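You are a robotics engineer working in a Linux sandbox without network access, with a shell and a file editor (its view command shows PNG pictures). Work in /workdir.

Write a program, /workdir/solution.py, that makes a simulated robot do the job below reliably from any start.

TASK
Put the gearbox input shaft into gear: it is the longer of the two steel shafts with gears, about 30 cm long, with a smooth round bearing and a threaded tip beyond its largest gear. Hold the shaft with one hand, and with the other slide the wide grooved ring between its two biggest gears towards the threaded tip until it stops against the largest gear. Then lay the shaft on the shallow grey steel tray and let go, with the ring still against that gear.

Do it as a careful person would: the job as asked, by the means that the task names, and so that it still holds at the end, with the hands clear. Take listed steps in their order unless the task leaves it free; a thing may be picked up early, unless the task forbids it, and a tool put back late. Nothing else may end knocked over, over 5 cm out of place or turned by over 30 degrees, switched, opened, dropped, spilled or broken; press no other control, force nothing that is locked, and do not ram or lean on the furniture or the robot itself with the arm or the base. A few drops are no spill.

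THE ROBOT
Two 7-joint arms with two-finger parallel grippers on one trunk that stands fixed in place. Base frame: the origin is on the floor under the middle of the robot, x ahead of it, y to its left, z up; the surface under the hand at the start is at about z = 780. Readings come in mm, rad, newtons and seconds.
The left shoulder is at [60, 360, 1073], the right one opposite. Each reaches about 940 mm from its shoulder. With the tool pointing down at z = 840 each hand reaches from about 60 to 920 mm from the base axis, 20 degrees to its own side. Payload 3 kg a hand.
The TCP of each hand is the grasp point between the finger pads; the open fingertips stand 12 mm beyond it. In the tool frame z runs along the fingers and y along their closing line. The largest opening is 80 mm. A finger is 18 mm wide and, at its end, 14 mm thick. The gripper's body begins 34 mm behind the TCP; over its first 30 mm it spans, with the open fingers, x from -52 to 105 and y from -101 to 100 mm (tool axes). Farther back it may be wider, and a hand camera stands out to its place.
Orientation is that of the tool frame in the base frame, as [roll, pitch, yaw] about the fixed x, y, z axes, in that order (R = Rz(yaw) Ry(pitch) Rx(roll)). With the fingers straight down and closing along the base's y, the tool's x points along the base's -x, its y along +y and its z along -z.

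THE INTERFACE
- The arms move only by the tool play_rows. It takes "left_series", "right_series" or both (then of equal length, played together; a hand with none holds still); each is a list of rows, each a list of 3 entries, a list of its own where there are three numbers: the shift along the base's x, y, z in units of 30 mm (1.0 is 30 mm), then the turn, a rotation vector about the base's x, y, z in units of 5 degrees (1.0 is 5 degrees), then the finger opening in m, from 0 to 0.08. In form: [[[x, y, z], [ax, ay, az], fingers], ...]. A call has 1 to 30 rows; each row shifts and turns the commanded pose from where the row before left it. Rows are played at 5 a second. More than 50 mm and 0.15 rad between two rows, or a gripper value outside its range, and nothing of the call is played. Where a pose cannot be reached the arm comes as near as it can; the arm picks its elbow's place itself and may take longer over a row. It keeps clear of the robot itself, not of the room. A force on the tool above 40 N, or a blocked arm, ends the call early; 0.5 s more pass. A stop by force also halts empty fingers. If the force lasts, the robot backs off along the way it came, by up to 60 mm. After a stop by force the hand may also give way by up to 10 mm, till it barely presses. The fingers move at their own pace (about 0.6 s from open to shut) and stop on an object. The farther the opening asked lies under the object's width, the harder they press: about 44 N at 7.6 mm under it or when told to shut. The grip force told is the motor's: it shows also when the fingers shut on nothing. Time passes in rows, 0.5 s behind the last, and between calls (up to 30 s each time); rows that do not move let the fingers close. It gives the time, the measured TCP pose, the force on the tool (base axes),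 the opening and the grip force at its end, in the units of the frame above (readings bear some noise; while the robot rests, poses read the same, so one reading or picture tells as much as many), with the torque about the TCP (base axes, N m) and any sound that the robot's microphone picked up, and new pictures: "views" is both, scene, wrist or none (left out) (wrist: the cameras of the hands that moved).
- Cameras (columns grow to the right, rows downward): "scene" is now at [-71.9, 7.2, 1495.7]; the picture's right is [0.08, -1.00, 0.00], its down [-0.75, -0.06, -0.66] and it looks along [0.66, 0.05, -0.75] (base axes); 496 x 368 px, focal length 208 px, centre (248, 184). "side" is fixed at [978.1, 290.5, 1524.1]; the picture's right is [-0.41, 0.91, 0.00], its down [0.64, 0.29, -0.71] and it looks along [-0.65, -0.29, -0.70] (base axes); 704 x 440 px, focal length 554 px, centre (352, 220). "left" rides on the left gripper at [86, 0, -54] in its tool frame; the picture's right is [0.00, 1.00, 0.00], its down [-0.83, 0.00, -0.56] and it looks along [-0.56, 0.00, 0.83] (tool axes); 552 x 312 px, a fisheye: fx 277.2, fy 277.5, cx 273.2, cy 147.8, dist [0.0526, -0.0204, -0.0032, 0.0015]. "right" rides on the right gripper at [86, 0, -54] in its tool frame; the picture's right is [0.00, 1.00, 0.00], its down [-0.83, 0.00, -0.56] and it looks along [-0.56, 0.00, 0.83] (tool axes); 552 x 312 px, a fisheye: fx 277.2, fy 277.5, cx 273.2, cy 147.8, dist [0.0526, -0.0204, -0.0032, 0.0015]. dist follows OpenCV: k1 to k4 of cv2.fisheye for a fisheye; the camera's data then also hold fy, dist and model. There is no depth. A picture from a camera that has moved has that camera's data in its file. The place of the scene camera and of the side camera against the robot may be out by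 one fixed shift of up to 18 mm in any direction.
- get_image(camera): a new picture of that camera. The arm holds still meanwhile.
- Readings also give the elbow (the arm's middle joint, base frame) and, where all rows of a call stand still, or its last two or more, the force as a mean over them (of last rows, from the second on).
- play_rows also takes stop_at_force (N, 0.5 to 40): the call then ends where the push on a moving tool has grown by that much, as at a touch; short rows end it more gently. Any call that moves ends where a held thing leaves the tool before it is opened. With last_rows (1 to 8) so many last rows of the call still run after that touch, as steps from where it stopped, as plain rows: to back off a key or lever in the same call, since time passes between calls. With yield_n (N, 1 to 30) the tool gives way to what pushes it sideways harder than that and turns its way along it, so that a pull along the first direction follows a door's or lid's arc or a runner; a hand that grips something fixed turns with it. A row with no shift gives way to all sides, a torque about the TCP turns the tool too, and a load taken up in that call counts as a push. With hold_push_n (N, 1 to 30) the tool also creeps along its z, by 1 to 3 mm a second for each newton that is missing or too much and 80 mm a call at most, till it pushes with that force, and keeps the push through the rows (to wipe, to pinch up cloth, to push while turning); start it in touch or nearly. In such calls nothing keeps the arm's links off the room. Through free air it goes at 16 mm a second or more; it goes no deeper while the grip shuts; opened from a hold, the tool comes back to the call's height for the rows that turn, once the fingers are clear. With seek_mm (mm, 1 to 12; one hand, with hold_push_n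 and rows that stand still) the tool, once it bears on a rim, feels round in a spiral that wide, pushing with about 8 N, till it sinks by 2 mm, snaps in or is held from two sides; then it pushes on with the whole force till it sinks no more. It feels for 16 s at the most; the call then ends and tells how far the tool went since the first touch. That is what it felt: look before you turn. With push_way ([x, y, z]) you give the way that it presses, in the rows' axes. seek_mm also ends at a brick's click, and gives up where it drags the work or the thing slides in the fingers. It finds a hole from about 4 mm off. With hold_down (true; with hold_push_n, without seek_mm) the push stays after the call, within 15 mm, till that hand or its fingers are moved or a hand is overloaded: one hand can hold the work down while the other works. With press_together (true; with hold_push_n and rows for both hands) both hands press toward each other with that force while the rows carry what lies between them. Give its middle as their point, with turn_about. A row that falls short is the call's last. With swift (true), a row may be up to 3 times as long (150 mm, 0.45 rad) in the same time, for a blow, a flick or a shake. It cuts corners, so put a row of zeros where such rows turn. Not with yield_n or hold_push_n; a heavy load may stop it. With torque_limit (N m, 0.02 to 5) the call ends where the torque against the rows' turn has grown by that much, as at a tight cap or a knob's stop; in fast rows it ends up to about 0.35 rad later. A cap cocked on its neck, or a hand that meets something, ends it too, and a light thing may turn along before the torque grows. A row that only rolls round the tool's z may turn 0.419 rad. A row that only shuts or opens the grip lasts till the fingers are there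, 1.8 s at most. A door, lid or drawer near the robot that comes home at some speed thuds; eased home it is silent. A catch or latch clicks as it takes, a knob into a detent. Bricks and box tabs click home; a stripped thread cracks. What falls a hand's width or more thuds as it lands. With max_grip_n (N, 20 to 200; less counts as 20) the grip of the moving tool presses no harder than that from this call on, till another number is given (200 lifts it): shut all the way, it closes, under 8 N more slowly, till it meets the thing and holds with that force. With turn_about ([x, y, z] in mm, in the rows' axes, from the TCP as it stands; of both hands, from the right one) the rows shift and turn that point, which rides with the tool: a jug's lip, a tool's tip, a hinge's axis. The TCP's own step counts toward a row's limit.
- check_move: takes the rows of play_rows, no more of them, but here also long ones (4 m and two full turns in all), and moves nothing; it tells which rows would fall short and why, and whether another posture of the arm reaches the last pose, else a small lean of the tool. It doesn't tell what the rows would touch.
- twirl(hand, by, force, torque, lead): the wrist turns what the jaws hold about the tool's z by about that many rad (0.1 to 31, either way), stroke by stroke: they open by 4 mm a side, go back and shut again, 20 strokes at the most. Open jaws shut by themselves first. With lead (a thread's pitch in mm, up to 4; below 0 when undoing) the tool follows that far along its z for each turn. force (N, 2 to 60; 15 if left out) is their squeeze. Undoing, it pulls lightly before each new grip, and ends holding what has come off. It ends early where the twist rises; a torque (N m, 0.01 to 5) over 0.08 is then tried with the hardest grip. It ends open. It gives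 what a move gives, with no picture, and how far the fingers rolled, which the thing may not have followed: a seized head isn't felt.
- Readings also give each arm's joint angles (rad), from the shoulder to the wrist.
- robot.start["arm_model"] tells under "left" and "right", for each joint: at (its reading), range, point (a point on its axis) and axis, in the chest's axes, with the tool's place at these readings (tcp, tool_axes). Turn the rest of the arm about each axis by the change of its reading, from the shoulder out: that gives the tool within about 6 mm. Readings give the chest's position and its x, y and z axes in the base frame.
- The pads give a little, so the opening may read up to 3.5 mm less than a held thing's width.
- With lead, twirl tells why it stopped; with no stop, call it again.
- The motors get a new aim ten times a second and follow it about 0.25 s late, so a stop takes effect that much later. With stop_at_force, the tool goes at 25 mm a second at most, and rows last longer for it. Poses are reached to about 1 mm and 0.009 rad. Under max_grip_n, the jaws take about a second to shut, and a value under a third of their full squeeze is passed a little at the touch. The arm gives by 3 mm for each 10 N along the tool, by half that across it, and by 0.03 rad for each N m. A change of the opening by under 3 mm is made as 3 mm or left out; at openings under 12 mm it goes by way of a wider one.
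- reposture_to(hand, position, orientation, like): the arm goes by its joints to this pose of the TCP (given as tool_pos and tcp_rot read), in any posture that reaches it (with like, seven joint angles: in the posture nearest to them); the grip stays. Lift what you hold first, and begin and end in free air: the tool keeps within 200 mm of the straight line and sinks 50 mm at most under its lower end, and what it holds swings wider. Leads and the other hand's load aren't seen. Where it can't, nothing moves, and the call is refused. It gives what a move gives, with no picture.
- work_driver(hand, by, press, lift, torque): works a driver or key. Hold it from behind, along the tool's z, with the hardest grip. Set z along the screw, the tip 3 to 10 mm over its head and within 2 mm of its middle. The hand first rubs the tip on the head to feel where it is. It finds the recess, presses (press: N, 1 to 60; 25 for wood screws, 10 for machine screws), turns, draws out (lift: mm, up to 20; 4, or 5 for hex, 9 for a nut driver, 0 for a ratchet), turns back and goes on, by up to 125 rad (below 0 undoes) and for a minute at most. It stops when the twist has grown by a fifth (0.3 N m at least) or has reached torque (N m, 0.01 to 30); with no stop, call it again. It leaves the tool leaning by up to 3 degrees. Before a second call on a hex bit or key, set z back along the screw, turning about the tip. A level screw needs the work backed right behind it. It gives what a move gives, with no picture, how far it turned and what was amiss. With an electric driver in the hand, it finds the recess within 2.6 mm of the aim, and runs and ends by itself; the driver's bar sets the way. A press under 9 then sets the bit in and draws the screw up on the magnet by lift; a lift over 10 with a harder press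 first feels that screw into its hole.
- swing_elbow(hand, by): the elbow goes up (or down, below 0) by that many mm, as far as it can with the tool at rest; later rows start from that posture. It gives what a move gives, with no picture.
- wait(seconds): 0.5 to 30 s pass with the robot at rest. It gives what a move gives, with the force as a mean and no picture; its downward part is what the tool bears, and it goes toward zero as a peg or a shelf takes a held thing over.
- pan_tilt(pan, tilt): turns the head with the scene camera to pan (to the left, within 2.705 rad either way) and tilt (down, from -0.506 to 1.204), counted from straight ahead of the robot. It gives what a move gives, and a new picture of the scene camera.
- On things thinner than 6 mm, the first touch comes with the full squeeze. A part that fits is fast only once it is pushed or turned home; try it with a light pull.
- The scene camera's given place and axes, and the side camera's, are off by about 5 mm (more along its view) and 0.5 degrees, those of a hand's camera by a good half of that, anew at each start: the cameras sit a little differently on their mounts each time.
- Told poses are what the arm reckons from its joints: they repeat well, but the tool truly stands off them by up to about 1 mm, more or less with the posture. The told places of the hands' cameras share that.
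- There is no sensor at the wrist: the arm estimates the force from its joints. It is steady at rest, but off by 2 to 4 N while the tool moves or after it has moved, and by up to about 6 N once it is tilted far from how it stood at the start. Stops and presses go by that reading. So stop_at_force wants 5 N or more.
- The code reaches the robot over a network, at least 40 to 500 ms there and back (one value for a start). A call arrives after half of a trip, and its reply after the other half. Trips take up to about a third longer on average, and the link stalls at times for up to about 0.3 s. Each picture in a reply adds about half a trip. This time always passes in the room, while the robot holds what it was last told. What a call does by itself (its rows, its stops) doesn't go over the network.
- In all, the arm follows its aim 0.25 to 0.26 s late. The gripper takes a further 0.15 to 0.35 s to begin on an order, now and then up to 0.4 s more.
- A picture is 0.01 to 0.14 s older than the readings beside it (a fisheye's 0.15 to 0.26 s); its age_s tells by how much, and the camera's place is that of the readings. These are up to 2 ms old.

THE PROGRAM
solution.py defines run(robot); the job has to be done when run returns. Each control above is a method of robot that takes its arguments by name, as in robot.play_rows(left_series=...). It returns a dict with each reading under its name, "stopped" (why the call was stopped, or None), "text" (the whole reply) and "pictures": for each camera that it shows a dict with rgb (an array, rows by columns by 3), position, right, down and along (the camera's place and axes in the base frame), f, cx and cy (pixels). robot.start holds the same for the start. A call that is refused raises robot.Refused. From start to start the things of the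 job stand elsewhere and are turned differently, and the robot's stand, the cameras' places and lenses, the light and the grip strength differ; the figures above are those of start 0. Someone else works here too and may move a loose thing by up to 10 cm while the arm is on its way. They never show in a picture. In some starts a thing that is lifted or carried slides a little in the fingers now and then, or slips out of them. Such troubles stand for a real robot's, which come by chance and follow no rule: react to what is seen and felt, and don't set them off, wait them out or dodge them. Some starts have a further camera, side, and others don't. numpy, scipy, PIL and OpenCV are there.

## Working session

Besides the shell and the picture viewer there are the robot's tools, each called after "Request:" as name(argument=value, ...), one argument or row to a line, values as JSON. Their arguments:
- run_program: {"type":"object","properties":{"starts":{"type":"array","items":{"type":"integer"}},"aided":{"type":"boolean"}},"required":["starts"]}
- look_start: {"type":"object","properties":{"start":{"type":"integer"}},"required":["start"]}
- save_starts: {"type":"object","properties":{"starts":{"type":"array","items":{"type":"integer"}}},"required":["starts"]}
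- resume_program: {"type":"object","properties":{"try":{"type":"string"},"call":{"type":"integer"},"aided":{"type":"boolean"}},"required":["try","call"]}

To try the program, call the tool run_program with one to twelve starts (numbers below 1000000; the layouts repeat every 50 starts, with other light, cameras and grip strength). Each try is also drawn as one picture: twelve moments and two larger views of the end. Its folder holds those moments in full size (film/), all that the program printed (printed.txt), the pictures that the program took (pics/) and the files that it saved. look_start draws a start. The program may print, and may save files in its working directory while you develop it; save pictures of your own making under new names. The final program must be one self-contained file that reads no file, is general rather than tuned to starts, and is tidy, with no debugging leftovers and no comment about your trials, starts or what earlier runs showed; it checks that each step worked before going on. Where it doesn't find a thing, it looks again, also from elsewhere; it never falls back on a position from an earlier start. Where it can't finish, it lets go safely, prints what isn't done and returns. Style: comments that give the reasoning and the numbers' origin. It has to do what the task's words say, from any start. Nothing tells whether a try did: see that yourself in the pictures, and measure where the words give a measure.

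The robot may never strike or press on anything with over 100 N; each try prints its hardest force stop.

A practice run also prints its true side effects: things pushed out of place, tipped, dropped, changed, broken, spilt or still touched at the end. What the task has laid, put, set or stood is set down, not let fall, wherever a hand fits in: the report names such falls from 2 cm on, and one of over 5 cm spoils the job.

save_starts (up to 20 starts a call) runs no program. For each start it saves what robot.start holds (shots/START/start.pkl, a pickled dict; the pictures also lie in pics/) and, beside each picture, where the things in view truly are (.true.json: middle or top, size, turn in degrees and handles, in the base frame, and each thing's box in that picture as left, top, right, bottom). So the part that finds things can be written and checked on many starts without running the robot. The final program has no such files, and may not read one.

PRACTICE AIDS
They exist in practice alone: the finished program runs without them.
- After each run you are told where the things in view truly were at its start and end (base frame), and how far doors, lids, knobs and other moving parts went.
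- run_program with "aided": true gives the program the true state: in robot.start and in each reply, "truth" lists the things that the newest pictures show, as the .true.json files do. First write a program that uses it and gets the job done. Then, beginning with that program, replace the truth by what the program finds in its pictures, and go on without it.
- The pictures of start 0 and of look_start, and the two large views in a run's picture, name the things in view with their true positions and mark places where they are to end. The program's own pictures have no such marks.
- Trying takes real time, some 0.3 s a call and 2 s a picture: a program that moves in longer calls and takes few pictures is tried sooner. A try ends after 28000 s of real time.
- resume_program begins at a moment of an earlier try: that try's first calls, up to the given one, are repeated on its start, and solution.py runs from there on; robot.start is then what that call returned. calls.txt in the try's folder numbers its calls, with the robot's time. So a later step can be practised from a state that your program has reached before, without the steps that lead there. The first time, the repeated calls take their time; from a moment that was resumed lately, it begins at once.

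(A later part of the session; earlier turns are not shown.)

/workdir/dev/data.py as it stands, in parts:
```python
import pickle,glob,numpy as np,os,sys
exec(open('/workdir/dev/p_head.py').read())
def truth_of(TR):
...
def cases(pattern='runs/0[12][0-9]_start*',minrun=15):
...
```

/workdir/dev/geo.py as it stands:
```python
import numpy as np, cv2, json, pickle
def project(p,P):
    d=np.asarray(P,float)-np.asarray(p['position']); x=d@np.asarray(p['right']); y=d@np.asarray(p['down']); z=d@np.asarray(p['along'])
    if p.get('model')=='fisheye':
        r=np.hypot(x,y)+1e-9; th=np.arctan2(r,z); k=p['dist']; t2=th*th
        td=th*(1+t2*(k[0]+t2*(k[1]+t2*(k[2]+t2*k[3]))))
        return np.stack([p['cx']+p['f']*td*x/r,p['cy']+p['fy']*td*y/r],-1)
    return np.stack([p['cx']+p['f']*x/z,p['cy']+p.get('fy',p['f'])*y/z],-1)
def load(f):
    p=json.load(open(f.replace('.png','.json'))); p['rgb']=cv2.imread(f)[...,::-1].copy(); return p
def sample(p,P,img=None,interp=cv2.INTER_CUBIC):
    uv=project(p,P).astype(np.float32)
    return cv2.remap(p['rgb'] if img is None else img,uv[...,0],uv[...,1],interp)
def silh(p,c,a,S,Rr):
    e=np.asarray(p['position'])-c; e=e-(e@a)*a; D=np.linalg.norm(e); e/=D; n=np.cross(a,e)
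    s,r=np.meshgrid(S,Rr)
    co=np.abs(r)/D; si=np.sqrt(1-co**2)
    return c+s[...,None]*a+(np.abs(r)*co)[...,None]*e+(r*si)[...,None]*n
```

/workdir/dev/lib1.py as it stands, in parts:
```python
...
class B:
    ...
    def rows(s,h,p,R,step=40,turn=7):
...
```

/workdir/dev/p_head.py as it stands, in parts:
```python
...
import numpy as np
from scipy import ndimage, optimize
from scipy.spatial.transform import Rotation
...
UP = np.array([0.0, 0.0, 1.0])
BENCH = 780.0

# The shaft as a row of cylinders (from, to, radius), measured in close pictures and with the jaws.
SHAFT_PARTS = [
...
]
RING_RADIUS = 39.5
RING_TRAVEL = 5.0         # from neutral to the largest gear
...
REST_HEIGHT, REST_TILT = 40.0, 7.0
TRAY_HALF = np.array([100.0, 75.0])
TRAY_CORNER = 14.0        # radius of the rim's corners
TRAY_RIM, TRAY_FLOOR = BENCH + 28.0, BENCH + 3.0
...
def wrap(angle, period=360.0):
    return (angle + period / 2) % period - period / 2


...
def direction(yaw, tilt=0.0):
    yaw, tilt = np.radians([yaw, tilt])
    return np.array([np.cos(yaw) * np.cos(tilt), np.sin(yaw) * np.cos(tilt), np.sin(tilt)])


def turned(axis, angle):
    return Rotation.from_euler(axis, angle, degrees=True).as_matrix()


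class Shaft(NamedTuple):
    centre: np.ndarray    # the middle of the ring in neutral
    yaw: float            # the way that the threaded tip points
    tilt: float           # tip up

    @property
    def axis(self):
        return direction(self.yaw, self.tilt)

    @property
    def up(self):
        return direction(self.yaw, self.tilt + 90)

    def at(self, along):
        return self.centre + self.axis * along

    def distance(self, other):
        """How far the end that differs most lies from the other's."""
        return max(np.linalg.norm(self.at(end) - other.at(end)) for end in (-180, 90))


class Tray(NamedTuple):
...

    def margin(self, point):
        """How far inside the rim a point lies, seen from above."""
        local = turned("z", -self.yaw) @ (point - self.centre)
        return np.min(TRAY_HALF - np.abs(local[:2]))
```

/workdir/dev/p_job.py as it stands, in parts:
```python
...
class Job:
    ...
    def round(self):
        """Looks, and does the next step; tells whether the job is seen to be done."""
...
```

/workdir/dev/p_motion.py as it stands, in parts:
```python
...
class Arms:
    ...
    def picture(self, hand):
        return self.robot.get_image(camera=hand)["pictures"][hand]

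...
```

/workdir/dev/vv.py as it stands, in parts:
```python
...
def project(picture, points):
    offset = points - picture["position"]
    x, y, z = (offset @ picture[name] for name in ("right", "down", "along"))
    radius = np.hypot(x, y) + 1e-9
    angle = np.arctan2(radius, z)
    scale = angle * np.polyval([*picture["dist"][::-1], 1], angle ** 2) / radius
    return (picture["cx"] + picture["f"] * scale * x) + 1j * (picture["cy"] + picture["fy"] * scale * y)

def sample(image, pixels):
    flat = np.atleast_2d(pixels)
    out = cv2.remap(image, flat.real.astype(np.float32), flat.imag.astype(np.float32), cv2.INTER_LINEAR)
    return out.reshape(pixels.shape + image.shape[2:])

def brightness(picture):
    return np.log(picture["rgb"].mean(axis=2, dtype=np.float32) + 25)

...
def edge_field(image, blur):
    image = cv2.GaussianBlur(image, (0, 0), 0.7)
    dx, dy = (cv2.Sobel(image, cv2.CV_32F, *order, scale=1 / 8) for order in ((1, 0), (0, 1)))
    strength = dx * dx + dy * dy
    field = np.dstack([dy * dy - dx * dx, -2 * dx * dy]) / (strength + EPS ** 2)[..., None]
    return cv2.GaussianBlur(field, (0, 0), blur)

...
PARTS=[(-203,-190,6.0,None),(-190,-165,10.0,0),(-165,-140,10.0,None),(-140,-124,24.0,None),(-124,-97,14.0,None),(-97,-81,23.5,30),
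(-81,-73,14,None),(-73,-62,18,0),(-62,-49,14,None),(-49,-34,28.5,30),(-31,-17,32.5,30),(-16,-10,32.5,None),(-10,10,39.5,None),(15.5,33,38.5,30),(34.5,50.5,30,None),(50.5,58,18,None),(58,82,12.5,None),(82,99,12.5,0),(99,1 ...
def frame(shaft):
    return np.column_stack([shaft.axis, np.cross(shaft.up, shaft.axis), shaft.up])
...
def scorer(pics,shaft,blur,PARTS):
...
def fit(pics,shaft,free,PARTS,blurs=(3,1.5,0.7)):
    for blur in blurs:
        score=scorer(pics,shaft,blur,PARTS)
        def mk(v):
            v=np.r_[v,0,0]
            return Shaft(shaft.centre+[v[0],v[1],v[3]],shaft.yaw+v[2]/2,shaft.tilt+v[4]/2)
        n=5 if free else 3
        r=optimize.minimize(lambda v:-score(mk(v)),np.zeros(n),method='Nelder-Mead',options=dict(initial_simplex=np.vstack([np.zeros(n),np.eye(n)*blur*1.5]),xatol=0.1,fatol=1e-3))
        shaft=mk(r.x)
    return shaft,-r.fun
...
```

View /workdir/my/z.png

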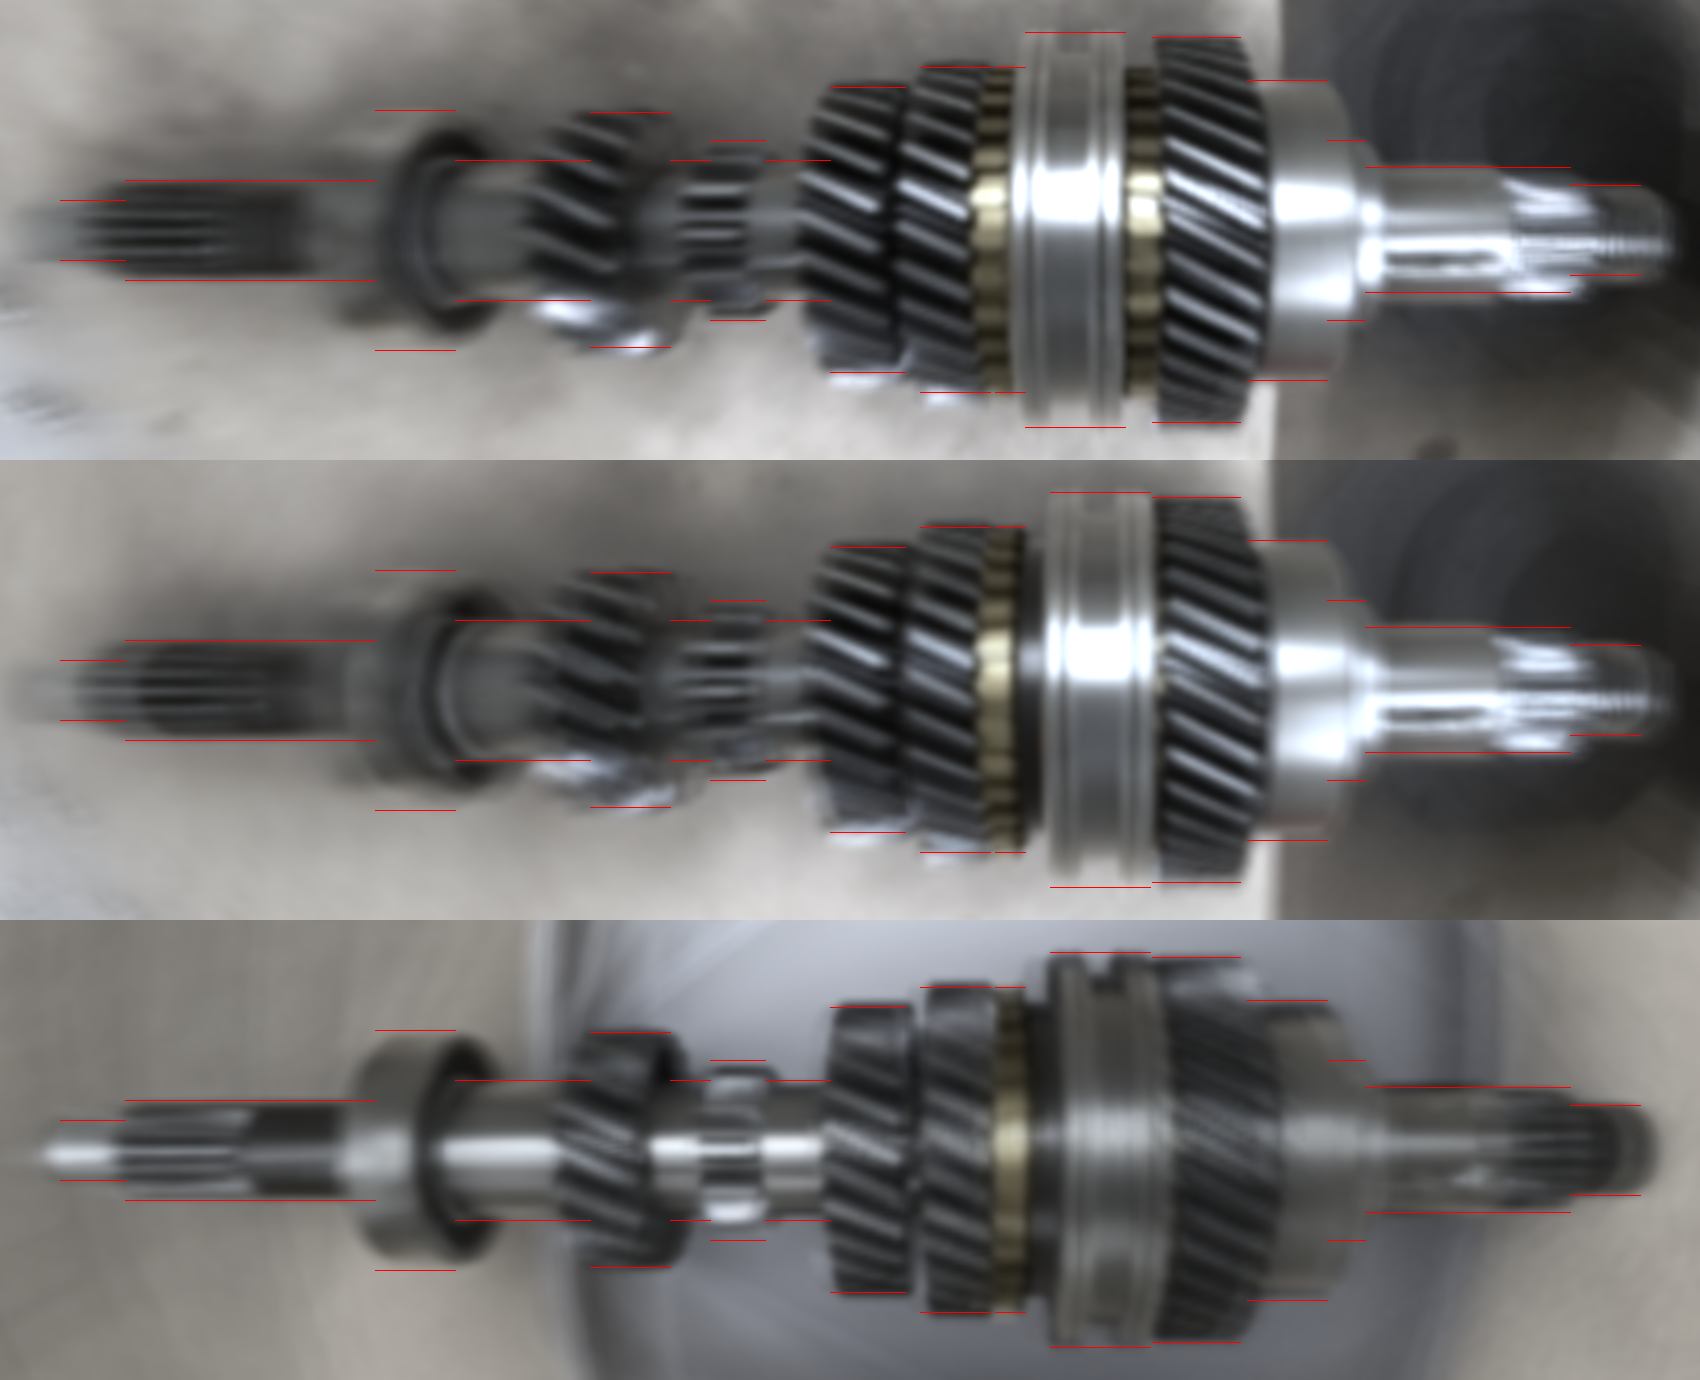

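```bash
cd /workdir; cat > dev/v3.py <<'E'
exec(open('/workdir/dev/data.py').read()); exec(open('/workdir/dev/vv.py').read())
np.set_printoptions(precision=1,suppress=True,linewidth=200)
C=cases(); rows={}
for c in C:
    if c['tag']=='carry_to_tray/picture': continue
    PP=[(a+c['travel'],b+c['travel'],r,h) if r==39.5 else (a,b,r,h) for a,b,r,h in PARTS]
    for p,cam in zip(c['pics'],c['cams']):
        d=c['shaft'].at(-30)-p['position']; D=np.linalg.norm(d)
        if 'hover' in c['tag'] or d@p['along']/D<0.9: continue
        s5,sc5=fit([p],c['shaft'],True,PP)
        e=(s5.at(-30)-c['shaft'].at(-30))@d/D
        rows.setdefault((c['run'],cam),[]).append(f"{D:.0f}:{e:+.1f}({sc5:.2f})")
        rows[(c['run'],cam)][0]=rows[(c['run'],cam)][0] if rows[(c['run'],cam)][0].startswith('f') else f"f{p['f']} {p['fy']} {p['cx']} "+rows[(c['run'],cam)][0]
for k,v in rows.items(): print(k[0][4:],k[1][0],*v)
E
python dev/v3.py
```

```text
start3 r f277.2 277.5 273.2 430:+7.0(0.27) 226:+3.2(0.33) 227:+2.9(0.36) 429:+7.2(0.28)
start3 l f277.2 277.5 273.2 256:+6.2(0.33) 436:+8.9(0.18)
start9 r f277.2 277.5 273.2 446:-1.1(0.37) 228:-4.5(0.32) 227:-4.6(0.34) 446:-3.8(0.35)
start9 l f277.2 277.5 273.2 256:+0.5(0.33) 518:+0.0(nan)
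start1 r f277.2 277.5 273.2 455:+6.4(0.35) 227:+2.1(0.33) 227:+2.5(0.34) 453:+2.3(0.33)
start1 l f277.2 277.5 273.2 257:+9.1(0.31) 461:+8.2(0.17)
start11 r f277.2 277.5 273.2 422:+7.5(0.26) 228:+2.0(0.34) 225:+2.9(0.34) 421:+1.8(0.28)
start11 l f277.2 277.5 273.2 257:+5.2(0.36) 441:+8.9(0.22)
start12 r f277.2 277.5 273.2 431:-0.5(0.31) 228:-3.4(0.34) 227:-3.3(0.36) 430:-1.5(0.30)
start12 l f277.2 277.5 273.2 253:+5.7(0.37) 224:+5.5(0.37) 467:+12.0(0.28)
start20 r f277.2 277.5 273.2 453:+7.1(0.31) 227:+3.0(0.34)
start24 r f277.2 277.5 273.2 453:+6.3(0.32) 226:+2.8(0.33) 226:+2.8(0.35) 452:+5.1(0.33)
start24 l f277.2 277.5 273.2 255:+2.1(0.36) 225:+1.6(0.38) 448:+3.9(0.20)
start30 r f277.2 277.5 273.2 454:+8.0(0.32) 226:+6.5(0.34)
start31 r f277.2 277.5 273.2 440:+14.3(0.31) 226:+10.9(0.34) 226:+11.1(0.36) 439:+12.0(0.29) 228:+10.9(0.35) 439:+10.6(0.31) 226:+10.8(0.35) 439:+10.9(0.29) 228:+10.7(0.35) 438:+14.5(0.30) 226:+11.2(0.35) 439:+13.8(0.29) 228:+11.3(0.37) 438:+13.4(0.30) 227:+10.8(0.35) 438:+13.4(0.30) 228:+11.0(0.34) 438:+13.4(0.29) 228:+10.8(0.34) 439:+11.5(0.28) 228:+10.8(0.36) 438:+12.1(0.30) 228:+11.0(0.34) 438:+13.5(0.29) 227:+10.9(0.35) 438:+14.3(0.29) 227:+10.7(0.35) 438:+12.2(0.30)
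start32 r f277.2 277.5 273.2 430:+2.3(0.29) 226:-0.5(0.34) 227:-0.7(0.35) 430:+1.3(0.31)
start32 l f277.2 277.5 273.2 258:+7.5(0.32) 437:+6.7(0.30)
start38 r f277.2 277.5 273.2 447:+1.8(0.36) 228:-0.5(0.33) 227:+0.1(0.34) 445:+1.2(0.36)
start38 l f277.2 277.5 273.2 255:+14.4(0.34) 224:+13.6(0.35) 496:+0.0(nan)
start6 r f277.2 277.5 273.2 431:+2.3(0.27) 227:-0.8(0.33) 227:-1.6(0.34) 430:+2.1(0.27) 227:-1.4(0.35) 430:+2.4(0.27)
start6 l f277.2 277.5 273.2 256:+8.3(0.34) 490:+11.5(0.15)
start20 r f277.2 277.5 273.2 452:+7.3(0.31) 226:+3.2(0.35) 228:+3.0(0.35) 455:+5.6(0.31)
start20 l f277.2 277.5 273.2 258:+12.3(0.37) 224:+11.8(0.36) 494:+0.0(nan)
start30 r f277.2 277.5 273.2 453:+9.7(0.31) 227:+5.7(0.35) 228:+5.1(0.34) 454:+7.5(0.32)
start30 l f277.2 277.5 273.2 258:-3.7(0.36) 225:-3.7(0.37) 458:-1.4(0.21)
start31 r f277.2 277.5 273.2 439:+13.6(0.31) 227:+10.1(0.34) 228:+11.1(0.36) 440:+11.8(0.30)
start31 l f277.2 277.5 273.2 258:+4.1(0.37) 225:+4.5(0.36) 486:+33.5(0.32)
start52 r f277.2 277.5 273.2 433:+11.5(0.29) 227:+5.7(0.34) 227:+6.6(0.34) 432:+8.9(0.29)
start52 l f277.2 277.5 273.2 257:+10.1(0.35) 225:+9.7(0.37) 430:+12.2(0.24)
start54 r f277.2 277.5 273.2 445:+11.1(0.31) 227:+9.9(0.33) 227:+9.5(0.35) 443:+10.9(0.30)
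start54 l f277.2 277.5 273.2 255:+7.6(0.35) 225:+6.4(0.35) 444:+4.8(0.28) 258:+7.9(0.35) 225:+7.0(0.35) 447:+1.9(0.30)
start55 r f277.2 277.5 273.2 424:+4.7(0.28) 227:-1.0(0.35) 226:-1.2(0.35) 424:-2.0(0.29)
start55 l f277.2 277.5 273.2 257:+9.9(0.35) 225:+9.9(0.35) 436:+8.8(0.31)
start57 r f277.2 277.5 273.2 441:+6.7(0.26) 227:+4.0(0.34) 227:+3.3(0.36) 441:+7.9(0.29) 267:+4.6(0.36) 227:+3.3(0.36)
start57 l f277.2 277.5 273.2 259:+5.7(0.35) 225:+5.4(0.36) 423:+11.2(0.22)
start58 r f277.2 277.5 273.2 433:+6.0(0.29) 227:+0.1(0.35) 226:+0.1(0.34) 432:+3.2(0.29)
start58 l f277.2 277.5 273.2 258:+4.8(0.34) 225:+4.8(0.36) 427:+4.7(0.28)
start60 r f277.2 277.5 273.2 446:-1.7(0.32) 227:-4.2(0.35) 226:-4.6(0.35) 445:-2.7(0.31)
start60 l f277.2 277.5 273.2 258:+7.0(0.33) 225:+6.1(0.36) 422:+4.8(0.28)
start63 r f277.2 277.5 273.2 427:+3.0(0.27) 227:-0.3(0.34) 226:+0.0(0.35) 426:+3.6(0.27)
start63 l f277.2 277.5 273.2 259:+12.4(0.34) 225:+12.1(0.35) 413:+14.5(0.24)
start64 r f277.2 277.5 273.2 433:+2.6(0.30) 227:-1.1(0.33) 227:-1.4(0.34) 433:+2.6(0.30)
start64 l f277.2 277.5 273.2 259:+10.0(0.34) 225:+9.8(0.36) 454:+5.8(0.24)<string>:63: RuntimeWarning: invalid value encountered in scalar divide
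```

```bash
cd /workdir; cat > dev/v4.py <<'E'
exec(open('/workdir/dev/data.py').read()); exec(open('/workdir/dev/vv.py').read())
np.set_printoptions(precision=1,suppress=True,linewidth=200)
C=[c for c in cases() if 'look_at' in c['tag'] and c['run']!='016_start31']
from geo import silh
# mean profile of edge directions on the top of the shaft and at its sides
F=[]
for c in C:
    PP=[(a+c['travel'],b+c['travel'],r,h) if r==39.5 else (a,b,r,h) for a,b,r,h in PARTS]
    s5,sc5=fit(c['pics'],c['shaft'],True,PP); F.append(s5)
rat=np.mean([np.linalg.norm(c['shaft'].at(-30)-c['pics'][0]['position'])/np.linalg.norm(s.at(-30)-c['pics'][0]['position']) for c,s in zip(C,F)])
print('scale',rat)
fields=[edge_field(brightness(c['pics'][0]),0.5) for c in C]
def val(kind,s,r,sel):
    tot=[]
    for c,sh,f in zip(C,F,fields):
        if not sel(c): continue
        p=c['pics'][0]; Fr=frame(sh); eye=(p['position']-sh.centre)@Fr; fac=np.arctan2(eye[2],eye[1]); d=np.hypot(*eye[1:])
        if kind=='side':
            S,R,sg=np.meshgrid(s,r,[-1,1],indexing='ij'); A=fac+sg*np.arccos(R/d); T=np.array([1.,0,0])
        else:
            S,R,A=np.meshgrid(s,r,fac+np.linspace(-1.2,1.2,13),indexing='ij'); T=np.stack([0*A,-np.sin(A),np.cos(A)],-1)
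        P=np.stack([S,R*np.cos(A),R*np.sin(A)],-1); uv=project(p,sh.centre+P@Fr.T); dd=project(p,sh.centre+(P+T)@Fr.T)-uv; w=(dd/abs(dd))**2
        v=sample(f,uv.reshape(len(s),-1)).reshape(uv.shape+(2,)); tot.append((v[...,0]*w.real+v[...,1]*w.imag).mean(-1))
    return np.mean(tot,0)
allc=lambda c:True
for a,b,r,h in PARTS:
    sel=(lambda c:c['travel']==0) if -17<a<16 else allc
    rs=r+np.arange(-4,4.1,0.5); v=val('side',np.linspace(a+2,b-2,5),rs,sel).mean(0)
    out=f'{a:6} {b:6} {r:5}  r->{rs[v.argmax()]:5} ({v.max():.2f}, at {v[8]:.2f})'
    for e in (a,b):
        ss=e+np.arange(-4,4.1,0.5); v=val('circ',ss,np.array([r]),sel)[:,0]; out+=f'  {e}->{ss[v.argmax()]} ({v.max():.2f}, at {v[8]:.2f})'
    print(out)
for tr in (0,5):
    ss=np.arange(-20,20,1.); print(tr,np.round(val('circ',ss,np.array([38.]),lambda c:c['travel']==tr)[:,0]*100).astype(int).tolist())
E
python dev/v4.py
```

```text
scale 0.9834361845114914
  -203   -190   6.0  r->  8.5 (0.35, at 0.14)  -203->-207.0 (0.52, at -0.19)  -190->-194.0 (0.37, at -0.27)
  -190   -165  10.0  r-> 10.0 (0.84, at 0.84)  -190->-191.0 (0.64, at 0.54)  -165->-165.0 (0.20, at 0.20)
  -165   -140  10.0  r->  9.5 (0.51, at 0.48)  -165->-165.0 (0.20, at 0.20)  -140->-136.0 (-0.05, at -0.22)
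  -140   -124  24.0  r-> 24.0 (0.56, at 0.56)  -140->-138.5 (0.54, at 0.34)  -124->-123.5 (0.78, at 0.78)
  -124    -97  14.0  r-> 13.5 (0.45, at 0.44)  -124->-127.0 (0.73, at 0.57)  -97->-101.0 (-0.18, at -0.32)
   -97    -81  23.5  r-> 25.0 (0.58, at 0.42)  -97->-99.5 (0.23, at -0.14)  -81->-82.0 (0.05, at 0.04)
   -81    -73    14  r-> 10.0 (0.27, at 0.12)  -81->-83.0 (0.28, at 0.05)  -73->-74.5 (0.10, at -0.18)
   -73    -62    18  r-> 17.5 (0.79, at 0.77)  -73->-73.0 (0.08, at 0.08)  -62->-60.0 (-0.04, at -0.36)
   -62    -49    14  r-> 11.5 (0.53, at 0.19)  -62->-61.5 (0.22, at 0.14)  -49->-51.5 (-0.22, at -0.34)
   -49    -34  28.5  r-> 30.5 (0.75, at 0.52)  -49->-48.5 (0.36, at 0.31)  -34->-32.5 (0.19, at -0.13)
   -31    -17  32.5  r-> 34.5 (0.72, at 0.39)  -31->-30.0 (0.29, at 0.24)  -17->-16.5 (0.16, at 0.15)
   -16    -10  32.5  r-> 34.0 (0.42, at 0.14)  -16->-17.0 (0.13, at -0.15)  -10->-10.5 (0.60, at 0.59)
   -10     10  39.5  r-> 40.5 (0.28, at 0.19)  -10->-9.5 (0.51, at 0.46)  10->9.0 (0.59, at 0.29)
  15.5     33  38.5  r-> 39.5 (0.76, at 0.60)  15.5->15.5 (0.18, at 0.18)  33->34.0 (0.65, at 0.45)
  34.5   50.5    30  r-> 29.5 (0.50, at 0.49)  34.5->36.0 (0.52, at 0.02)  50.5->50.5 (0.48, at 0.48)
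  50.5     58    18  r-> 15.0 (0.15, at 0.12)  50.5->53.5 (0.37, at -0.40)  58->58.0 (0.41, at 0.41)
    58     82  12.5  r-> 13.0 (0.50, at 0.49)  58->59.5 (0.34, at -0.00)  82->83.5 (0.12, at -0.10)
    82     99  12.5  r-> 12.5 (0.62, at 0.62)  82->83.5 (0.12, at -0.10)  99->99.0 (0.38, at 0.38)
    99    113     9  r->  9.5 (0.61, at 0.58)  99->101.0 (0.24, at -0.21)  113->115.0 (0.85, at 0.48)
0 [-44, -45, -39, -10, 8, -22, -52, -60, -40, 12, 50, 43, 27, 16, 19, 16, 19, -16, -38, -42, -43, -42, -16, 21, 17, 17, 11, 12, 36, 57, 26, -26, -56, -60, -36, 11, 17, -25, -49, -51]
5 [-49, -50, -38, -7, 2, -30, -55, -50, -22, 4, 6, 3, -7, -7, 30, 58, 59, 34, 19, 6, 16, 23, 20, -15, -40, -42, -36, -19, 17, 33, 22, 8, 13, 24, 62, 64, 24, -18, -38, -47]
```

```bash
cd /workdir; cat > dev/v5.py <<'E'
exec(open('/workdir/dev/v4.py').read().split('# mean profile')[0])
src=open('/workdir/dev/v4.py').read(); exec(src[src.index('fields=['):src.index('allc=')])
PARTS=[(-203.5,-188,7.0,None),(-188,-162,10.0,0),(-162,-136,9.5,None),(-136,-121.5,23.5,None),(-121.5,-98,13.5,None),(-98,-80.5,24.5,30),
(-80.5,-72,13,None),(-72,-60,17,0),(-60,-48,13,None),(-48,-32,30,30),(-29.5,-16.5,34,30),(-16.5,-10,33.5,0),(-9.5,-4,39.5,None),(-4,4,36,None),(4,9.5,39.5,None),(15.5,33.5,39,30),(35.5,49.5,29,None),(49.5,58,15,None),(58,82,12.5,None),(82,98,12.5,0),(98,113,9.5,None)]
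mv=lambda P,t:[(a+t,b+t,r,h) if abs(a+b)<15 else (a,b,r,h) for a,b,r,h in P]
F=[];SC=[]
for c in C:
    s5,sc5=fit(c['pics'],c['shaft'],True,mv(PARTS,c['travel'])); F.append(s5); SC.append(sc5)
E=np.array([err(s,c['shaft']) for s,c in zip(F,C)]); print(E.mean(0),E.std(0),np.percentile(SC,[0,50,100])*100)
for a,b,r,h in PARTS:
    sel=(lambda c:c['travel']==0) if -17<a<16 else (lambda c:True)
    rs=r+np.arange(-4,4.1,0.5); v=val('side',np.linspace(a+2,b-2,5),rs,sel).mean(0)
    out=f'{a:6} {b:6} {r:5}  r->{rs[v.argmax()]:5} ({v.max():.2f}, at {v[8]:.2f})'
    for e in (a,b):
        ss=e+np.arange(-4,4.1,0.5); v=val('circ',ss,np.array([r]),sel)[:,0]; out+=f'  {e}->{ss[v.argmax()]} ({v.max():.2f}, at {v[8]:.2f})'
    print(out)
for hx in (20,25,30,35,40):
    PP=[(a,b,r,hx if h else h) for a,b,r,h in PARTS]
    print(hx,np.mean([scorer(c['pics'],s,0.7,mv(PP,c['travel']))(s) for c,s in list(zip(C,F))[::3]]))
for c,s in list(zip(C,F))[::5]:
    print(c['travel'],[round(100*fit(c['pics'],s,True,mv(PARTS,t),(0.7,))[1],1) for t in (-5,0,2.5,5)])
E
python dev/v5.py | sed 's/np.float64//g'
```

```text
[-0.1  0.3 -1.5  0.  -0.1] [1.6 2.4 4.7 0.2 0.2] [31.5 36.4 42.3]
-203.5   -188   7.0  r->  7.5 (0.38, at 0.37)  -203.5->-203.5 (0.68, at 0.68)  -188->-190.5 (0.50, at 0.04)
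  -188   -162  10.0  r-> 10.0 (0.84, at 0.84)  -188->-188.0 (0.65, at 0.65)  -162->-162.0 (0.20, at 0.20)
  -162   -136   9.5  r->  9.5 (0.46, at 0.46)  -162->-162.5 (0.23, at 0.20)  -136->-132.0 (0.36, at -0.17)
  -136 -121.5  23.5  r-> 23.5 (0.56, at 0.56)  -136->-136.5 (0.53, at 0.49)  -121.5->-122.0 (0.79, at 0.78)
-121.5    -98  13.5  r-> 13.5 (0.46, at 0.46)  -121.5->-125.5 (0.72, at 0.43)  -98->-102.0 (0.05, at -0.30)
   -98  -80.5  24.5  r-> 24.5 (0.65, at 0.65)  -98->-97.0 (0.29, at 0.19)  -80.5->-80.0 (0.01, at -0.02)
 -80.5    -72    13  r->  9.0 (0.29, at -0.03)  -80.5->-82.0 (0.32, at 0.16)  -72->-73.5 (0.00, at -0.30)
   -72    -60    17  r-> 17.5 (0.77, at 0.74)  -72->-72.0 (0.12, at 0.12)  -60->-59.5 (0.02, at -0.03)
   -60    -48    13  r-> 11.5 (0.54, at 0.42)  -60->-60.5 (0.23, at 0.11)  -48->-52.0 (-0.22, at -0.38)
   -48    -32    30  r-> 30.5 (0.78, at 0.76)  -48->-47.0 (0.38, at 0.24)  -32->-30.5 (0.21, at 0.17)
 -29.5  -16.5    34  r-> 34.5 (0.77, at 0.76)  -29.5->-29.5 (0.33, at 0.33)  -16.5->-16.5 (0.15, at 0.15)
 -16.5    -10  33.5  r-> 33.0 (0.58, at 0.57)  -16.5->-17.0 (0.19, at 0.18)  -10->-10.0 (0.57, at 0.57)
  -9.5     -4  39.5  r-> 38.0 (0.50, at 0.42)  -9.5->-9.5 (0.46, at 0.46)  -4->-7.5 (0.23, at 0.20)
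    -4      4    36  r-> 32.5 (0.65, at 0.41)  -4->-7.5 (0.34, at 0.18)  4->8.0 (0.40, at 0.20)
     4    9.5  39.5  r-> 39.5 (0.49, at 0.49)  4->8.0 (0.31, at 0.13)  9.5->9.0 (0.53, at 0.42)
  15.5   33.5    39  r-> 39.0 (0.81, at 0.81)  15.5->15.5 (0.19, at 0.19)  33.5->33.5 (0.64, at 0.64)
  35.5   49.5    29  r-> 29.0 (0.58, at 0.58)  35.5->36.0 (0.48, at 0.45)  49.5->50.0 (0.44, at 0.38)
  49.5     58    15  r-> 18.0 (0.17, at 0.17)  49.5->53.5 (0.29, at -0.41)  58->58.5 (0.33, at 0.31)
    58     82  12.5  r-> 13.5 (0.52, at 0.46)  58->59.0 (0.31, at 0.17)  82->83.0 (0.09, at 0.02)
    82     98  12.5  r-> 12.5 (0.67, at 0.67)  82->83.0 (0.09, at 0.02)  98->98.5 (0.39, at 0.36)
    98    113   9.5  r->  9.5 (0.65, at 0.65)  98->100.5 (0.21, at -0.22)  113->114.0 (0.88, at 0.80)
20 0.3653473483443406
25 0.36616584099331256
30 0.3650767792342417
35 0.3620069896438932
40 0.3569160353715284
0.0 [(31.9), (34.8), (30.1), (33.4)]
5.0 [(28.4), (32.3), (30.7), (35.3)]
5.0 [(30.5), (32.1), (31.0), (34.4)]
5.0 [(31.7), (36.8), (34.9), (39.8)]
5.0 [(32.4), (38.6), (36.1), (42.3)]
0.0 [(33.2), (35.9), (31.6), (33.6)]
5.0 [(29.2), (30.8), (29.0), (32.7)]
5.0 [(31.9), (34.4), (33.9), (37.3)]
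5.0 [(32.2), (36.5), (35.1), (40.0)]
0.0 [(32.3), (35.6), (30.9), (33.2)]
5.0 [(30.9), (32.4), (30.4), (34.9)]
0.0 [(33.7), (36.6), (32.2), (34.9)]
5.0 [(33.8), (34.6), (33.2), (36.9)]
0.0 [(33.5), (36.9), (31.5), (34.7)]
5.0 [(33.0), (34.4), (32.1), (36.7)]
5.0 [(27.7), (31.6), (31.2), (35.0)]
5.0 [(29.7), (32.8), (32.7), (36.8)]
```

```bash
cd /workdir; python - <<'E'
h=open('dev/p_head.py').read()
old=h[h.index('# The shaft as a row of cylinders'):h.index('RING_RADIUS = 39.5')]
new='''# The shaft as a row of cylinders, measured in close pictures: (from, to, radius, angle of the teeth
# to the axis or None where it is smooth).
SHAFT_PARTS = [
    (-203.5, -188, 7.5, None),                                # pilot
    (-188, -162, 10, 0), (-162, -136, 9.5, None),             # clutch spline and journal
    (-136, -122, 23.5, None), (-122, -97, 13.5, None),        # front bearing and journal
    (-97, -80.5, 24.5, 25), (-80.5, -72, 12, None),           # first gear
    (-72, -60, 17.5, 0), (-60, -47, 12, None),                # reverse gear
    (-47, -31.5, 30, 25),                                     # second gear
    (-29.5, -16.5, 34, 25), (-16.5, -10, 33, 0),              # third gear and its brass ring
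    (15.5, 33.5, 39, 25),                                     # fourth gear, the largest
    (35.5, 50, 29, None), (50, 58.5, 17, None),               # ball bearing and collar
    (58.5, 82, 13, None), (82, 98, 12.5, 0), (98, 113.5, 9.5, None),    # journal, spline and thread
]
RING_PARTS = [(-9.5, -4, 39.5, None), (-4, 4, 35, None), (4, 9.5, 39.5, None)]    # in neutral
'''
h=h.replace(old,new)
open('dev/p_head.py','w').write(h)
E
cat > dev/p_vision.py <<'E'
# ---------------------------------------------------------------------------------------------
# Seeing
#
# Polished steel mirrors the bench, so its brightness says little. The things are found by the
# directions of their edges instead: outlines, shoulders and gear teeth, laid over the picture.
# ---------------------------------------------------------------------------------------------
GRID_STEP = 3.0
GRID_X, GRID_Y = np.arange(200, 1000, GRID_STEP), np.arange(-720, 720, GRID_STEP)


class Edges(NamedTuple):
    """Short pieces of edge in a thing's own axes."""
    points: np.ndarray
    tangents: np.ndarray
    weights: np.ndarray


def project(picture, points):
    """Places in a hand camera's fisheye picture, as column + i * row."""
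    offset = points - picture["position"]
    x, y, z = (offset @ picture[name] for name in ("right", "down", "along"))
    radius = np.hypot(x, y) + 1e-9
    angle = np.arctan2(radius, z)
    scale = angle * np.polyval([*picture["dist"][::-1], 1], angle ** 2) / radius
    return (picture["cx"] + picture["f"] * scale * x) + 1j * (picture["cy"] + picture["fy"] * scale * y)


def sample(image, pixels):
    table = np.atleast_2d(pixels)
    values = cv2.remap(image, table.real.astype(np.float32), table.imag.astype(np.float32), cv2.INTER_LINEAR)
    return values.reshape(pixels.shape + image.shape[2:])


def clear_view(picture):
    """One where the hand's own open fingers are not in the way; they fill the picture's lower corners."""
    rows, columns = np.indices(picture["rgb"].shape[:2])
    below, aside = rows - picture["cy"], np.abs(columns - picture["cx"])
    return ((below < 65) | (aside < 80)).astype(np.float32)


def edge_field(picture):
    """Each pixel's edge direction with its angle doubled, so that it is the same for both sides of
    an edge. Its length nears one for any edge that stands out of the grain (about 2.5 % a pixel).
    """
    light = cv2.GaussianBlur(np.log(picture["rgb"].mean(axis=2, dtype=np.float32) + 25), (0, 0), 0.7)
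    dx, dy = (cv2.Sobel(light, cv2.CV_32F, *order, scale=1 / 8) for order in ((1, 0), (0, 1)))
    scale = clear_view(picture) / (dx * dx + dy * dy + 0.025 ** 2)
    return np.dstack([(dy * dy - dx * dx) * scale, -2 * dx * dy * scale])


def doubled(directions):
    return (directions / (np.abs(directions) + 1e-9)) ** 2


def sample_field(field, pixels):
    return sample(field, pixels) @ [1, 1j]


def best_places(picture, edges, height, yaws, count):
    """Tries edges that are seen from above at all places and yaws; gives the best few (centre, yaw)."""
    plane = np.stack(np.broadcast_arrays(GRID_X[:, None], GRID_Y, height), axis=-1)
    pixels = project(picture, plane)
    x_axis = doubled(project(picture, plane + [1, 0, 0]) - pixels)
    # The picture's rows count downward, so its angles run the other way than the bench's.
    field = sample_field(cv2.GaussianBlur(edge_field(picture), (0, 0), 1.5), pixels).conj() * x_axis
    spectrum = fft.fft2(field.astype(np.complex64))
    places, directions = edges.points[:, :2] @ [1, 1j], doubled(edges.tangents[:, :2] @ [1, 1j])
    scores = []
    for spin in np.exp(1j * np.radians(yaws)):
        cells, template = np.round(places * spin / GRID_STEP), np.zeros_like(spectrum)
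        np.add.at(template, (cells.real.astype(int), cells.imag.astype(int)), edges.weights * directions * spin ** 2)
        scores.append(fft.ifft2(spectrum * fft.fft2(template).conj()).real)
    scores = np.array(scores)
    peaks = np.argwhere(scores == ndimage.maximum_filter(scores, size=7, mode="wrap"))
    peaks = peaks[np.argsort(-scores[tuple(peaks.T)])[:count]]
    return [(plane[row, column], yaws[turn]) for turn, row, column in peaks]


def fit(picture, thing, edges_of, freedoms, blurs=(3.0, 1.5, 0.7)):
    """Moves a thing till its edges lie best on the picture's, in ever sharper pictures.

    Gives the thing and how well they agree: 1 if each edge is seen clearly, 0 for a chance picture.
    """
    sharp, score = edge_field(picture), 0.0
    for blur in blurs:
        field = cv2.GaussianBlur(sharp, (0, 0), blur)
        points, tangents, weights = edges_of((picture["position"] - thing.centre) @ thing.frame)
        pixels, ahead = (project(picture, thing.centre + p @ thing.frame.T) for p in (points, points + tangents))
        expected = doubled(ahead - pixels).conj() * weights / weights.sum()

        def misfit(change, thing=thing, field=field, points=points, expected=expected):
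            moved = thing.moved(*change)
            return -(sample_field(field, project(picture, moved.centre + points @ moved.frame.T)) @ expected).real

        steps = np.vstack([np.zeros(freedoms), np.eye(freedoms) * 1.5 * blur])
        result = optimize.minimize(misfit, steps[0], method="Nelder-Mead",
                                   options={"initial_simplex": steps, "xatol": 0.1, "fatol": 1e-3})
        thing, score = thing.moved(*result.x), -result.fun
    return thing, score


def best_of(fits, least):
    thing, score = max(fits, key=lambda found: found[1], default=(None, 0.0))
    return thing if score > least else None


# ----- the shaft

def shaft_parts(travel):
    return SHAFT_PARTS + [(start + travel, end + travel, *rest) for start, end, *rest in RING_PARTS]


def shaft_edges(eye, travel=RING_TRAVEL / 2, step=2.0):
    """The outline, the shoulders and the teeth that can be seen from a place in the shaft's own axes."""
    parts, distance, facing = shaft_parts(travel), np.hypot(*eye[1:]), np.arctan2(eye[2], eye[1])
    groups = []   # each: place along the shaft, radius, angle round it, the edge's angle to the axis, weight
    for start, end, radius, teeth in parts:
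        along = np.arange(start + step / 2, end, step)[:, None]
        groups.append((along, radius, facing + np.array([-1, 1]) * np.arccos(min(radius / distance, 1)), 0, 1.0))
        groups.append((np.array([[start], [end]]), radius, np.arange(0, 2 * np.pi, step / radius), 90, 0.7))
        if teeth is not None:
            groups.append((along, radius - 1, facing + np.arange(-0.9, 0.9, 2 * step / radius), teeth, 0.4))
    along, radius, angle, slant, weights = np.hstack(
        [np.reshape(np.broadcast_arrays(*group), (5, -1)) for group in groups])
    slant = np.radians(slant)
    points = np.column_stack([along, radius * np.cos(angle), radius * np.sin(angle)])
    tangents = np.column_stack([np.cos(slant), -np.sin(slant) * np.sin(angle), np.sin(slant) * np.cos(angle)])

    # An edge is hidden if the line of sight runs through one of the parts.
    sight = (eye - points) / np.linalg.norm(eye - points, axis=1, keepdims=True)
    rays = points[:, None] + sight[:, None] * np.arange(2, 90, 3.0)[:, None]
    along, off_axis = rays[..., 0], np.hypot(rays[..., 1], rays[..., 2])
    seen = ~np.any([(along > start - 1) & (along < end + 1) & (off_axis < radius - 1.2)
                    for start, end, radius, _ in parts], axis=(0, 2))
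    return Edges(points[seen], tangents[seen], weights[seen])


def shaft_fits(picture):
    height = BENCH + REST_HEIGHT
    places = best_places(picture, shaft_edges(UP * 1000), height, np.arange(0, 360, 4), 6)
    return [fit(picture, Shaft(centre, yaw, REST_TILT / 2), shaft_edges, 5) for centre, yaw in places]


# ----- the tray

def tray_edges(_eye=None, step=2.0):
    points, tangents = [], []
    for turn in range(4):
        reach, half = TRAY_HALF[turn % 2], TRAY_HALF[1 - turn % 2] - TRAY_CORNER
        across = np.arange(-half, half, step)
        arc = np.arange(0, np.pi / 2, step / TRAY_CORNER)
        spin = 1j ** turn
        corner = reach - TRAY_CORNER + 1j * half + TRAY_CORNER * np.exp(1j * arc)
        points += [(reach + 1j * across) * spin, corner * spin]
        tangents += [np.full(len(across), 1j) * spin, 1j * np.exp(1j * arc) * spin]
    points, tangents = (np.column_stack([z.real, z.imag, np.zeros(len(z))])
                        for z in (np.concatenate(points), np.concatenate(tangents)))
    return Edges(points, tangents, np.ones(len(points)))


def tray_fits(picture):
    places = best_places(picture, tray_edges(), TRAY_RIM, np.arange(0, 180, 3), 6)
    return [fit(picture, Tray(centre, yaw), tray_edges, 3) for centre, yaw in places]


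E
python - <<'E'
h=open('/workdir/dev/p_head.py').read()
h=h.replace("from scipy import ndimage, optimize","from scipy import fft, ndimage, optimize")
h=h.replace('''    def at(self, along):
        return self.centre + self.axis * along
''','''    @property
    def frame(self):
        return np.column_stack([self.axis, direction(self.yaw + 90), self.up])

    def at(self, along):
        return self.centre + self.axis * along

    def moved(self, x, y, turn, z=0.0, rise=0.0):
        """Turns count in half degrees, which move the ends by about a millimetre."""
        return Shaft(self.centre + [x, y, z], self.yaw + turn / 2, self.tilt + rise / 2)
''')
h=h.replace('''    def margin(self, point):
        """How far inside the rim a point lies, seen from above."""
        local = turned("z", -self.yaw) @ (point - self.centre)
''','''    @property
    def frame(self):
        return np.column_stack([direction(self.yaw), direction(self.yaw + 90), UP])

    def moved(self, x, y, turn, z=0.0):
        return Tray(self.centre + [x, y, z], self.yaw + turn / 2)

    def margin(self, point):
        """How far inside the rim a point lies, seen from above."""
        local = (point - self.centre) @ self.frame
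''')
open('/workdir/dev/p_head.py','w').write(h)
E
cat > dev/v6.py <<'E'
exec(open('/workdir/dev/data.py').read()); exec(open('/workdir/dev/p_vision.py').read())
import time
from multiprocessing import Pool
np.set_printoptions(precision=1,suppress=True,linewidth=200)
what=sys.argv[1]; tag=sys.argv[2]
C=[c for c in cases() if tag in c['tag'] and c['run']!='016_start31'][::int(sys.argv[3])]
def one(c):
    t0=time.time(); out=''
    for p,cam in zip(c['pics'],c['cams']):
        if what=='shaft':
            F=shaft_fits(p); D=[f[0].distance(c['shaft']) for f in F]; good=[d<30 for d in D]
        else:
            F=tray_fits(p); D=[np.linalg.norm(f[0].centre-c['tray'].centre)+2*abs(wrap(f[0].yaw-c['tray'].yaw,180)) for f in F]; good=[d<20 for d in D]
        g=[(f[1],i,d) for i,(f,d,k) in enumerate(zip(F,D,good)) if k]; b=[(f[1],d) for f,d,k in zip(F,D,good) if not k]
        out+=f" | {cam[0]} "+("good %.2f #%d d%.0f"%max(g) if g else 'none           ')+(" bad %.2f d%.0f"%max(b) if b else '')
    return f"{c['run'][4:]:8} {c['tag'][5:12]} t{c['shaft'].tilt:.0f}{out} {time.time()-t0:.1f}s"
with Pool(2) as P:
    for l in P.imap(one,C): print(l,flush=True)
E
python dev/v6.py shaft look_at 3; python dev/v6.py shaft survey 3
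```

```text
start3   shaft/l t7 | r none            bad 0.10 d249 6.6s
start9   shaft/l t7 | r none            bad 0.07 d255 6.8s
start1   shaft/l t7 | r none            bad 0.09 d237 5.4s
start11  shaft/l t7 | r none            bad 0.10 d311 4.1s
start12  shaft/l t7 | r none            bad 0.08 d333 3.3s
start12  shaft/l t-4 | l none            bad 0.08 d228 3.8s
start24  shaft/l t7 | r none            bad 0.10 d304 5.0s
start30  shaft/l t7 | r none            bad 0.08 d284 4.3s
start32  shaft/l t1 | l none            bad 0.11 d326 4.2s
start38  shaft/l t-4 | l none            bad 0.09 d211 4.5s
start6   shaft/l t7 | r none            bad 0.11 d301 4.6s
start20  shaft/l t7 | r none            bad 0.11 d308 5.1s
start20  shaft/l t1 | l none            bad 0.09 d316 3.7s
start30  shaft/l t1 | l none            bad 0.09 d224 4.1s
start31  shaft/l t7 | r none            bad 0.20 d444 3.7s
start52  shaft/l t7 | r none            bad 0.10 d330 3.9s
start52  shaft/l t-3 | l none            bad 0.15 d276 4.4s
start54  shaft/l t1 | l none            bad 0.11 d223 3.0s
start54  shaft/l t1 | l none            bad 0.11 d269 3.8s
start55  shaft/l t1 | l none            bad 0.08 d282 3.2s
start57  shaft/l t7 | r none            bad 0.10 d306 3.3s
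start57  shaft/l t1 | l none            bad 0.10 d247 3.8s
start58  shaft/l t7 | r none            bad 0.11 d252 3.5s
start60  shaft/l t7 | r none            bad 0.07 d235 3.2s
start60  shaft/l t1 | l none            bad 0.10 d694 5.0s
start63  shaft/l t1 | l none            bad 0.12 d308 5.3s
start64  shaft/l t7 | r none            bad 0.10 d248 2.0s
start3   shaft/s t7 | l none            bad 0.17 d274 | r none            bad 0.20 d644 13.2s
start9   shaft/s t7 | l none            bad 0.16 d200 | r none            bad 0.15 d738 13.6s
start1   shaft/s t7 | l none            bad 0.11 d445 | r none            bad 0.17 d577 9.9s
start11  shaft/s t7 | l none            bad 0.14 d395 | r none            bad 0.14 d360 10.0s
start12  shaft/s t7 | l none            bad 0.19 d906 | r none            bad 0.24 d1635 7.8s
start20  shaft/s t7 | l none            bad 0.28 d3629 | r none            bad 0.19 d2393 15.0s
start24  tray/su t-4 | l none            bad 0.23 d2669 | r none            bad 0.24 d523 21.8s
start32  tray/su t7 | l none            bad 0.12 d220 | r none            bad 0.10 d390 13.4s
start38  tray/su t7 | l none            bad 0.20 d199 | r none            bad 0.39 d733 11.7s
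start6   tray/su t7 | l none            bad 0.31 d789 | r none            bad 0.30 d1659 27.0s
start20  shaft/s t7 | l none            bad 0.14 d207 | r none            bad 0.28 d907 29.0s
start30  shaft/s t7 | l none            bad 0.13 d202 | r none            bad 0.12 d739 13.7s
start31  shaft/s t7 | l none            bad 0.12 d210 | r none            bad 0.25 d717 10.4s
start52  shaft/s t7 | l none            bad 0.11 d223 | r none            bad 0.19 d452 13.8s
start54  shaft/s t7 | l none            bad 0.15 d451 | r none            bad 0.15 d527 9.0s
start54  tray/su t1 | l none            bad 0.14 d603 | r none            bad 0.14 d431 8.7s
start55  tray/su t1 | l none            bad 0.24 d564 | r none            bad 0.09 d271 13.5s
start57  tray/su t7 | l none            bad 0.22 d769 | r none            bad 0.13 d574 12.9s
start58  tray/su t7 | l none            bad 0.11 d219 | r none            bad 0.18 d607 8.4s
start60  tray/su t7 | l none            bad 0.22 d273 | r none            bad 0.16 d629 11.6s
start63  tray/su t7 | l none            bad 0.12 d573 | r none            bad 0.11 d657 20.8s
start64  tray/su t7 | l none            bad 0.11 d262 | r none            bad 0.25 d1372 16.4s
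```

```bash
cd /workdir; cat > dev/v7.py <<'E'
exec(open('/workdir/dev/data.py').read()); exec(open('/workdir/dev/p_vision.py').read())
np.set_printoptions(precision=2,suppress=True,linewidth=200)
c=[c for c in cases('runs/020_start52') if 'look_at' in c['tag']][0]; p=c['pics'][0]
print(c['shaft'], fit(p,c['shaft'],shaft_edges,5))
e=shaft_edges(UP*1000); print(len(e.points), (e.weights*doubled(e.tangents[:,:2]@[1,1j])).sum(), e.weights.sum())
for x in best_places(p,e,820.,np.arange(0,360,4),12): print(x)
plane = np.stack(np.broadcast_arrays(GRID_X[:, None], GRID_Y, 820.), axis=-1); pixels=project(p,plane)
x_axis = doubled(project(p, plane + [1, 0, 0]) - pixels)
f = sample_field(cv2.GaussianBlur(edge_field(p), (0, 0), 1.5), pixels).conj() * x_axis
hsv=np.dstack([(np.angle(f)%(2*np.pi))*90/np.pi,np.full(f.shape,255),np.abs(f)*255]).astype(np.uint8)
cv2.imwrite('my/z.png',cv2.resize(cv2.cvtColor(hsv,cv2.COLOR_HSV2BGR),None,fx=3,fy=3))
E
python dev/v7.py
```

```text
Shaft(centre=array([ 496., -153.,  820.]), yaw=np.float64(178.8426669318705), tilt=np.float64(6.909830871983051)) (Shaft(centre=array([ 496.3 , -152.79,  816.71]), yaw=np.float64(179.03372296189121), tilt=np.float64(7.11638361408335)), np.float64(0.32307431938149855))
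2306 (-420.4972490863963-127.80165825972017j) 1498.4
(array([ 503., -144.,  820.]), np.int64(248))
(array([ 506., -153.,  820.]), np.int64(72))
(array([ 554., -156.,  820.]), np.int64(68))
(array([ 500., -168.,  820.]), np.int64(76))
(array([ 434., -153.,  820.]), np.int64(72))
(array([ 434., -150.,  820.]), np.int64(260))
(array([ 554., -150.,  820.]), np.int64(248))
(array([ 560., -162.,  820.]), np.int64(260))
(array([ 506., -165.,  820.]), np.int64(256))
(array([818., -90., 820.]), np.int64(236))
(array([ 293., -201.,  820.]), np.int64(180))
(array([818., -90., 820.]), np.int64(52))
```

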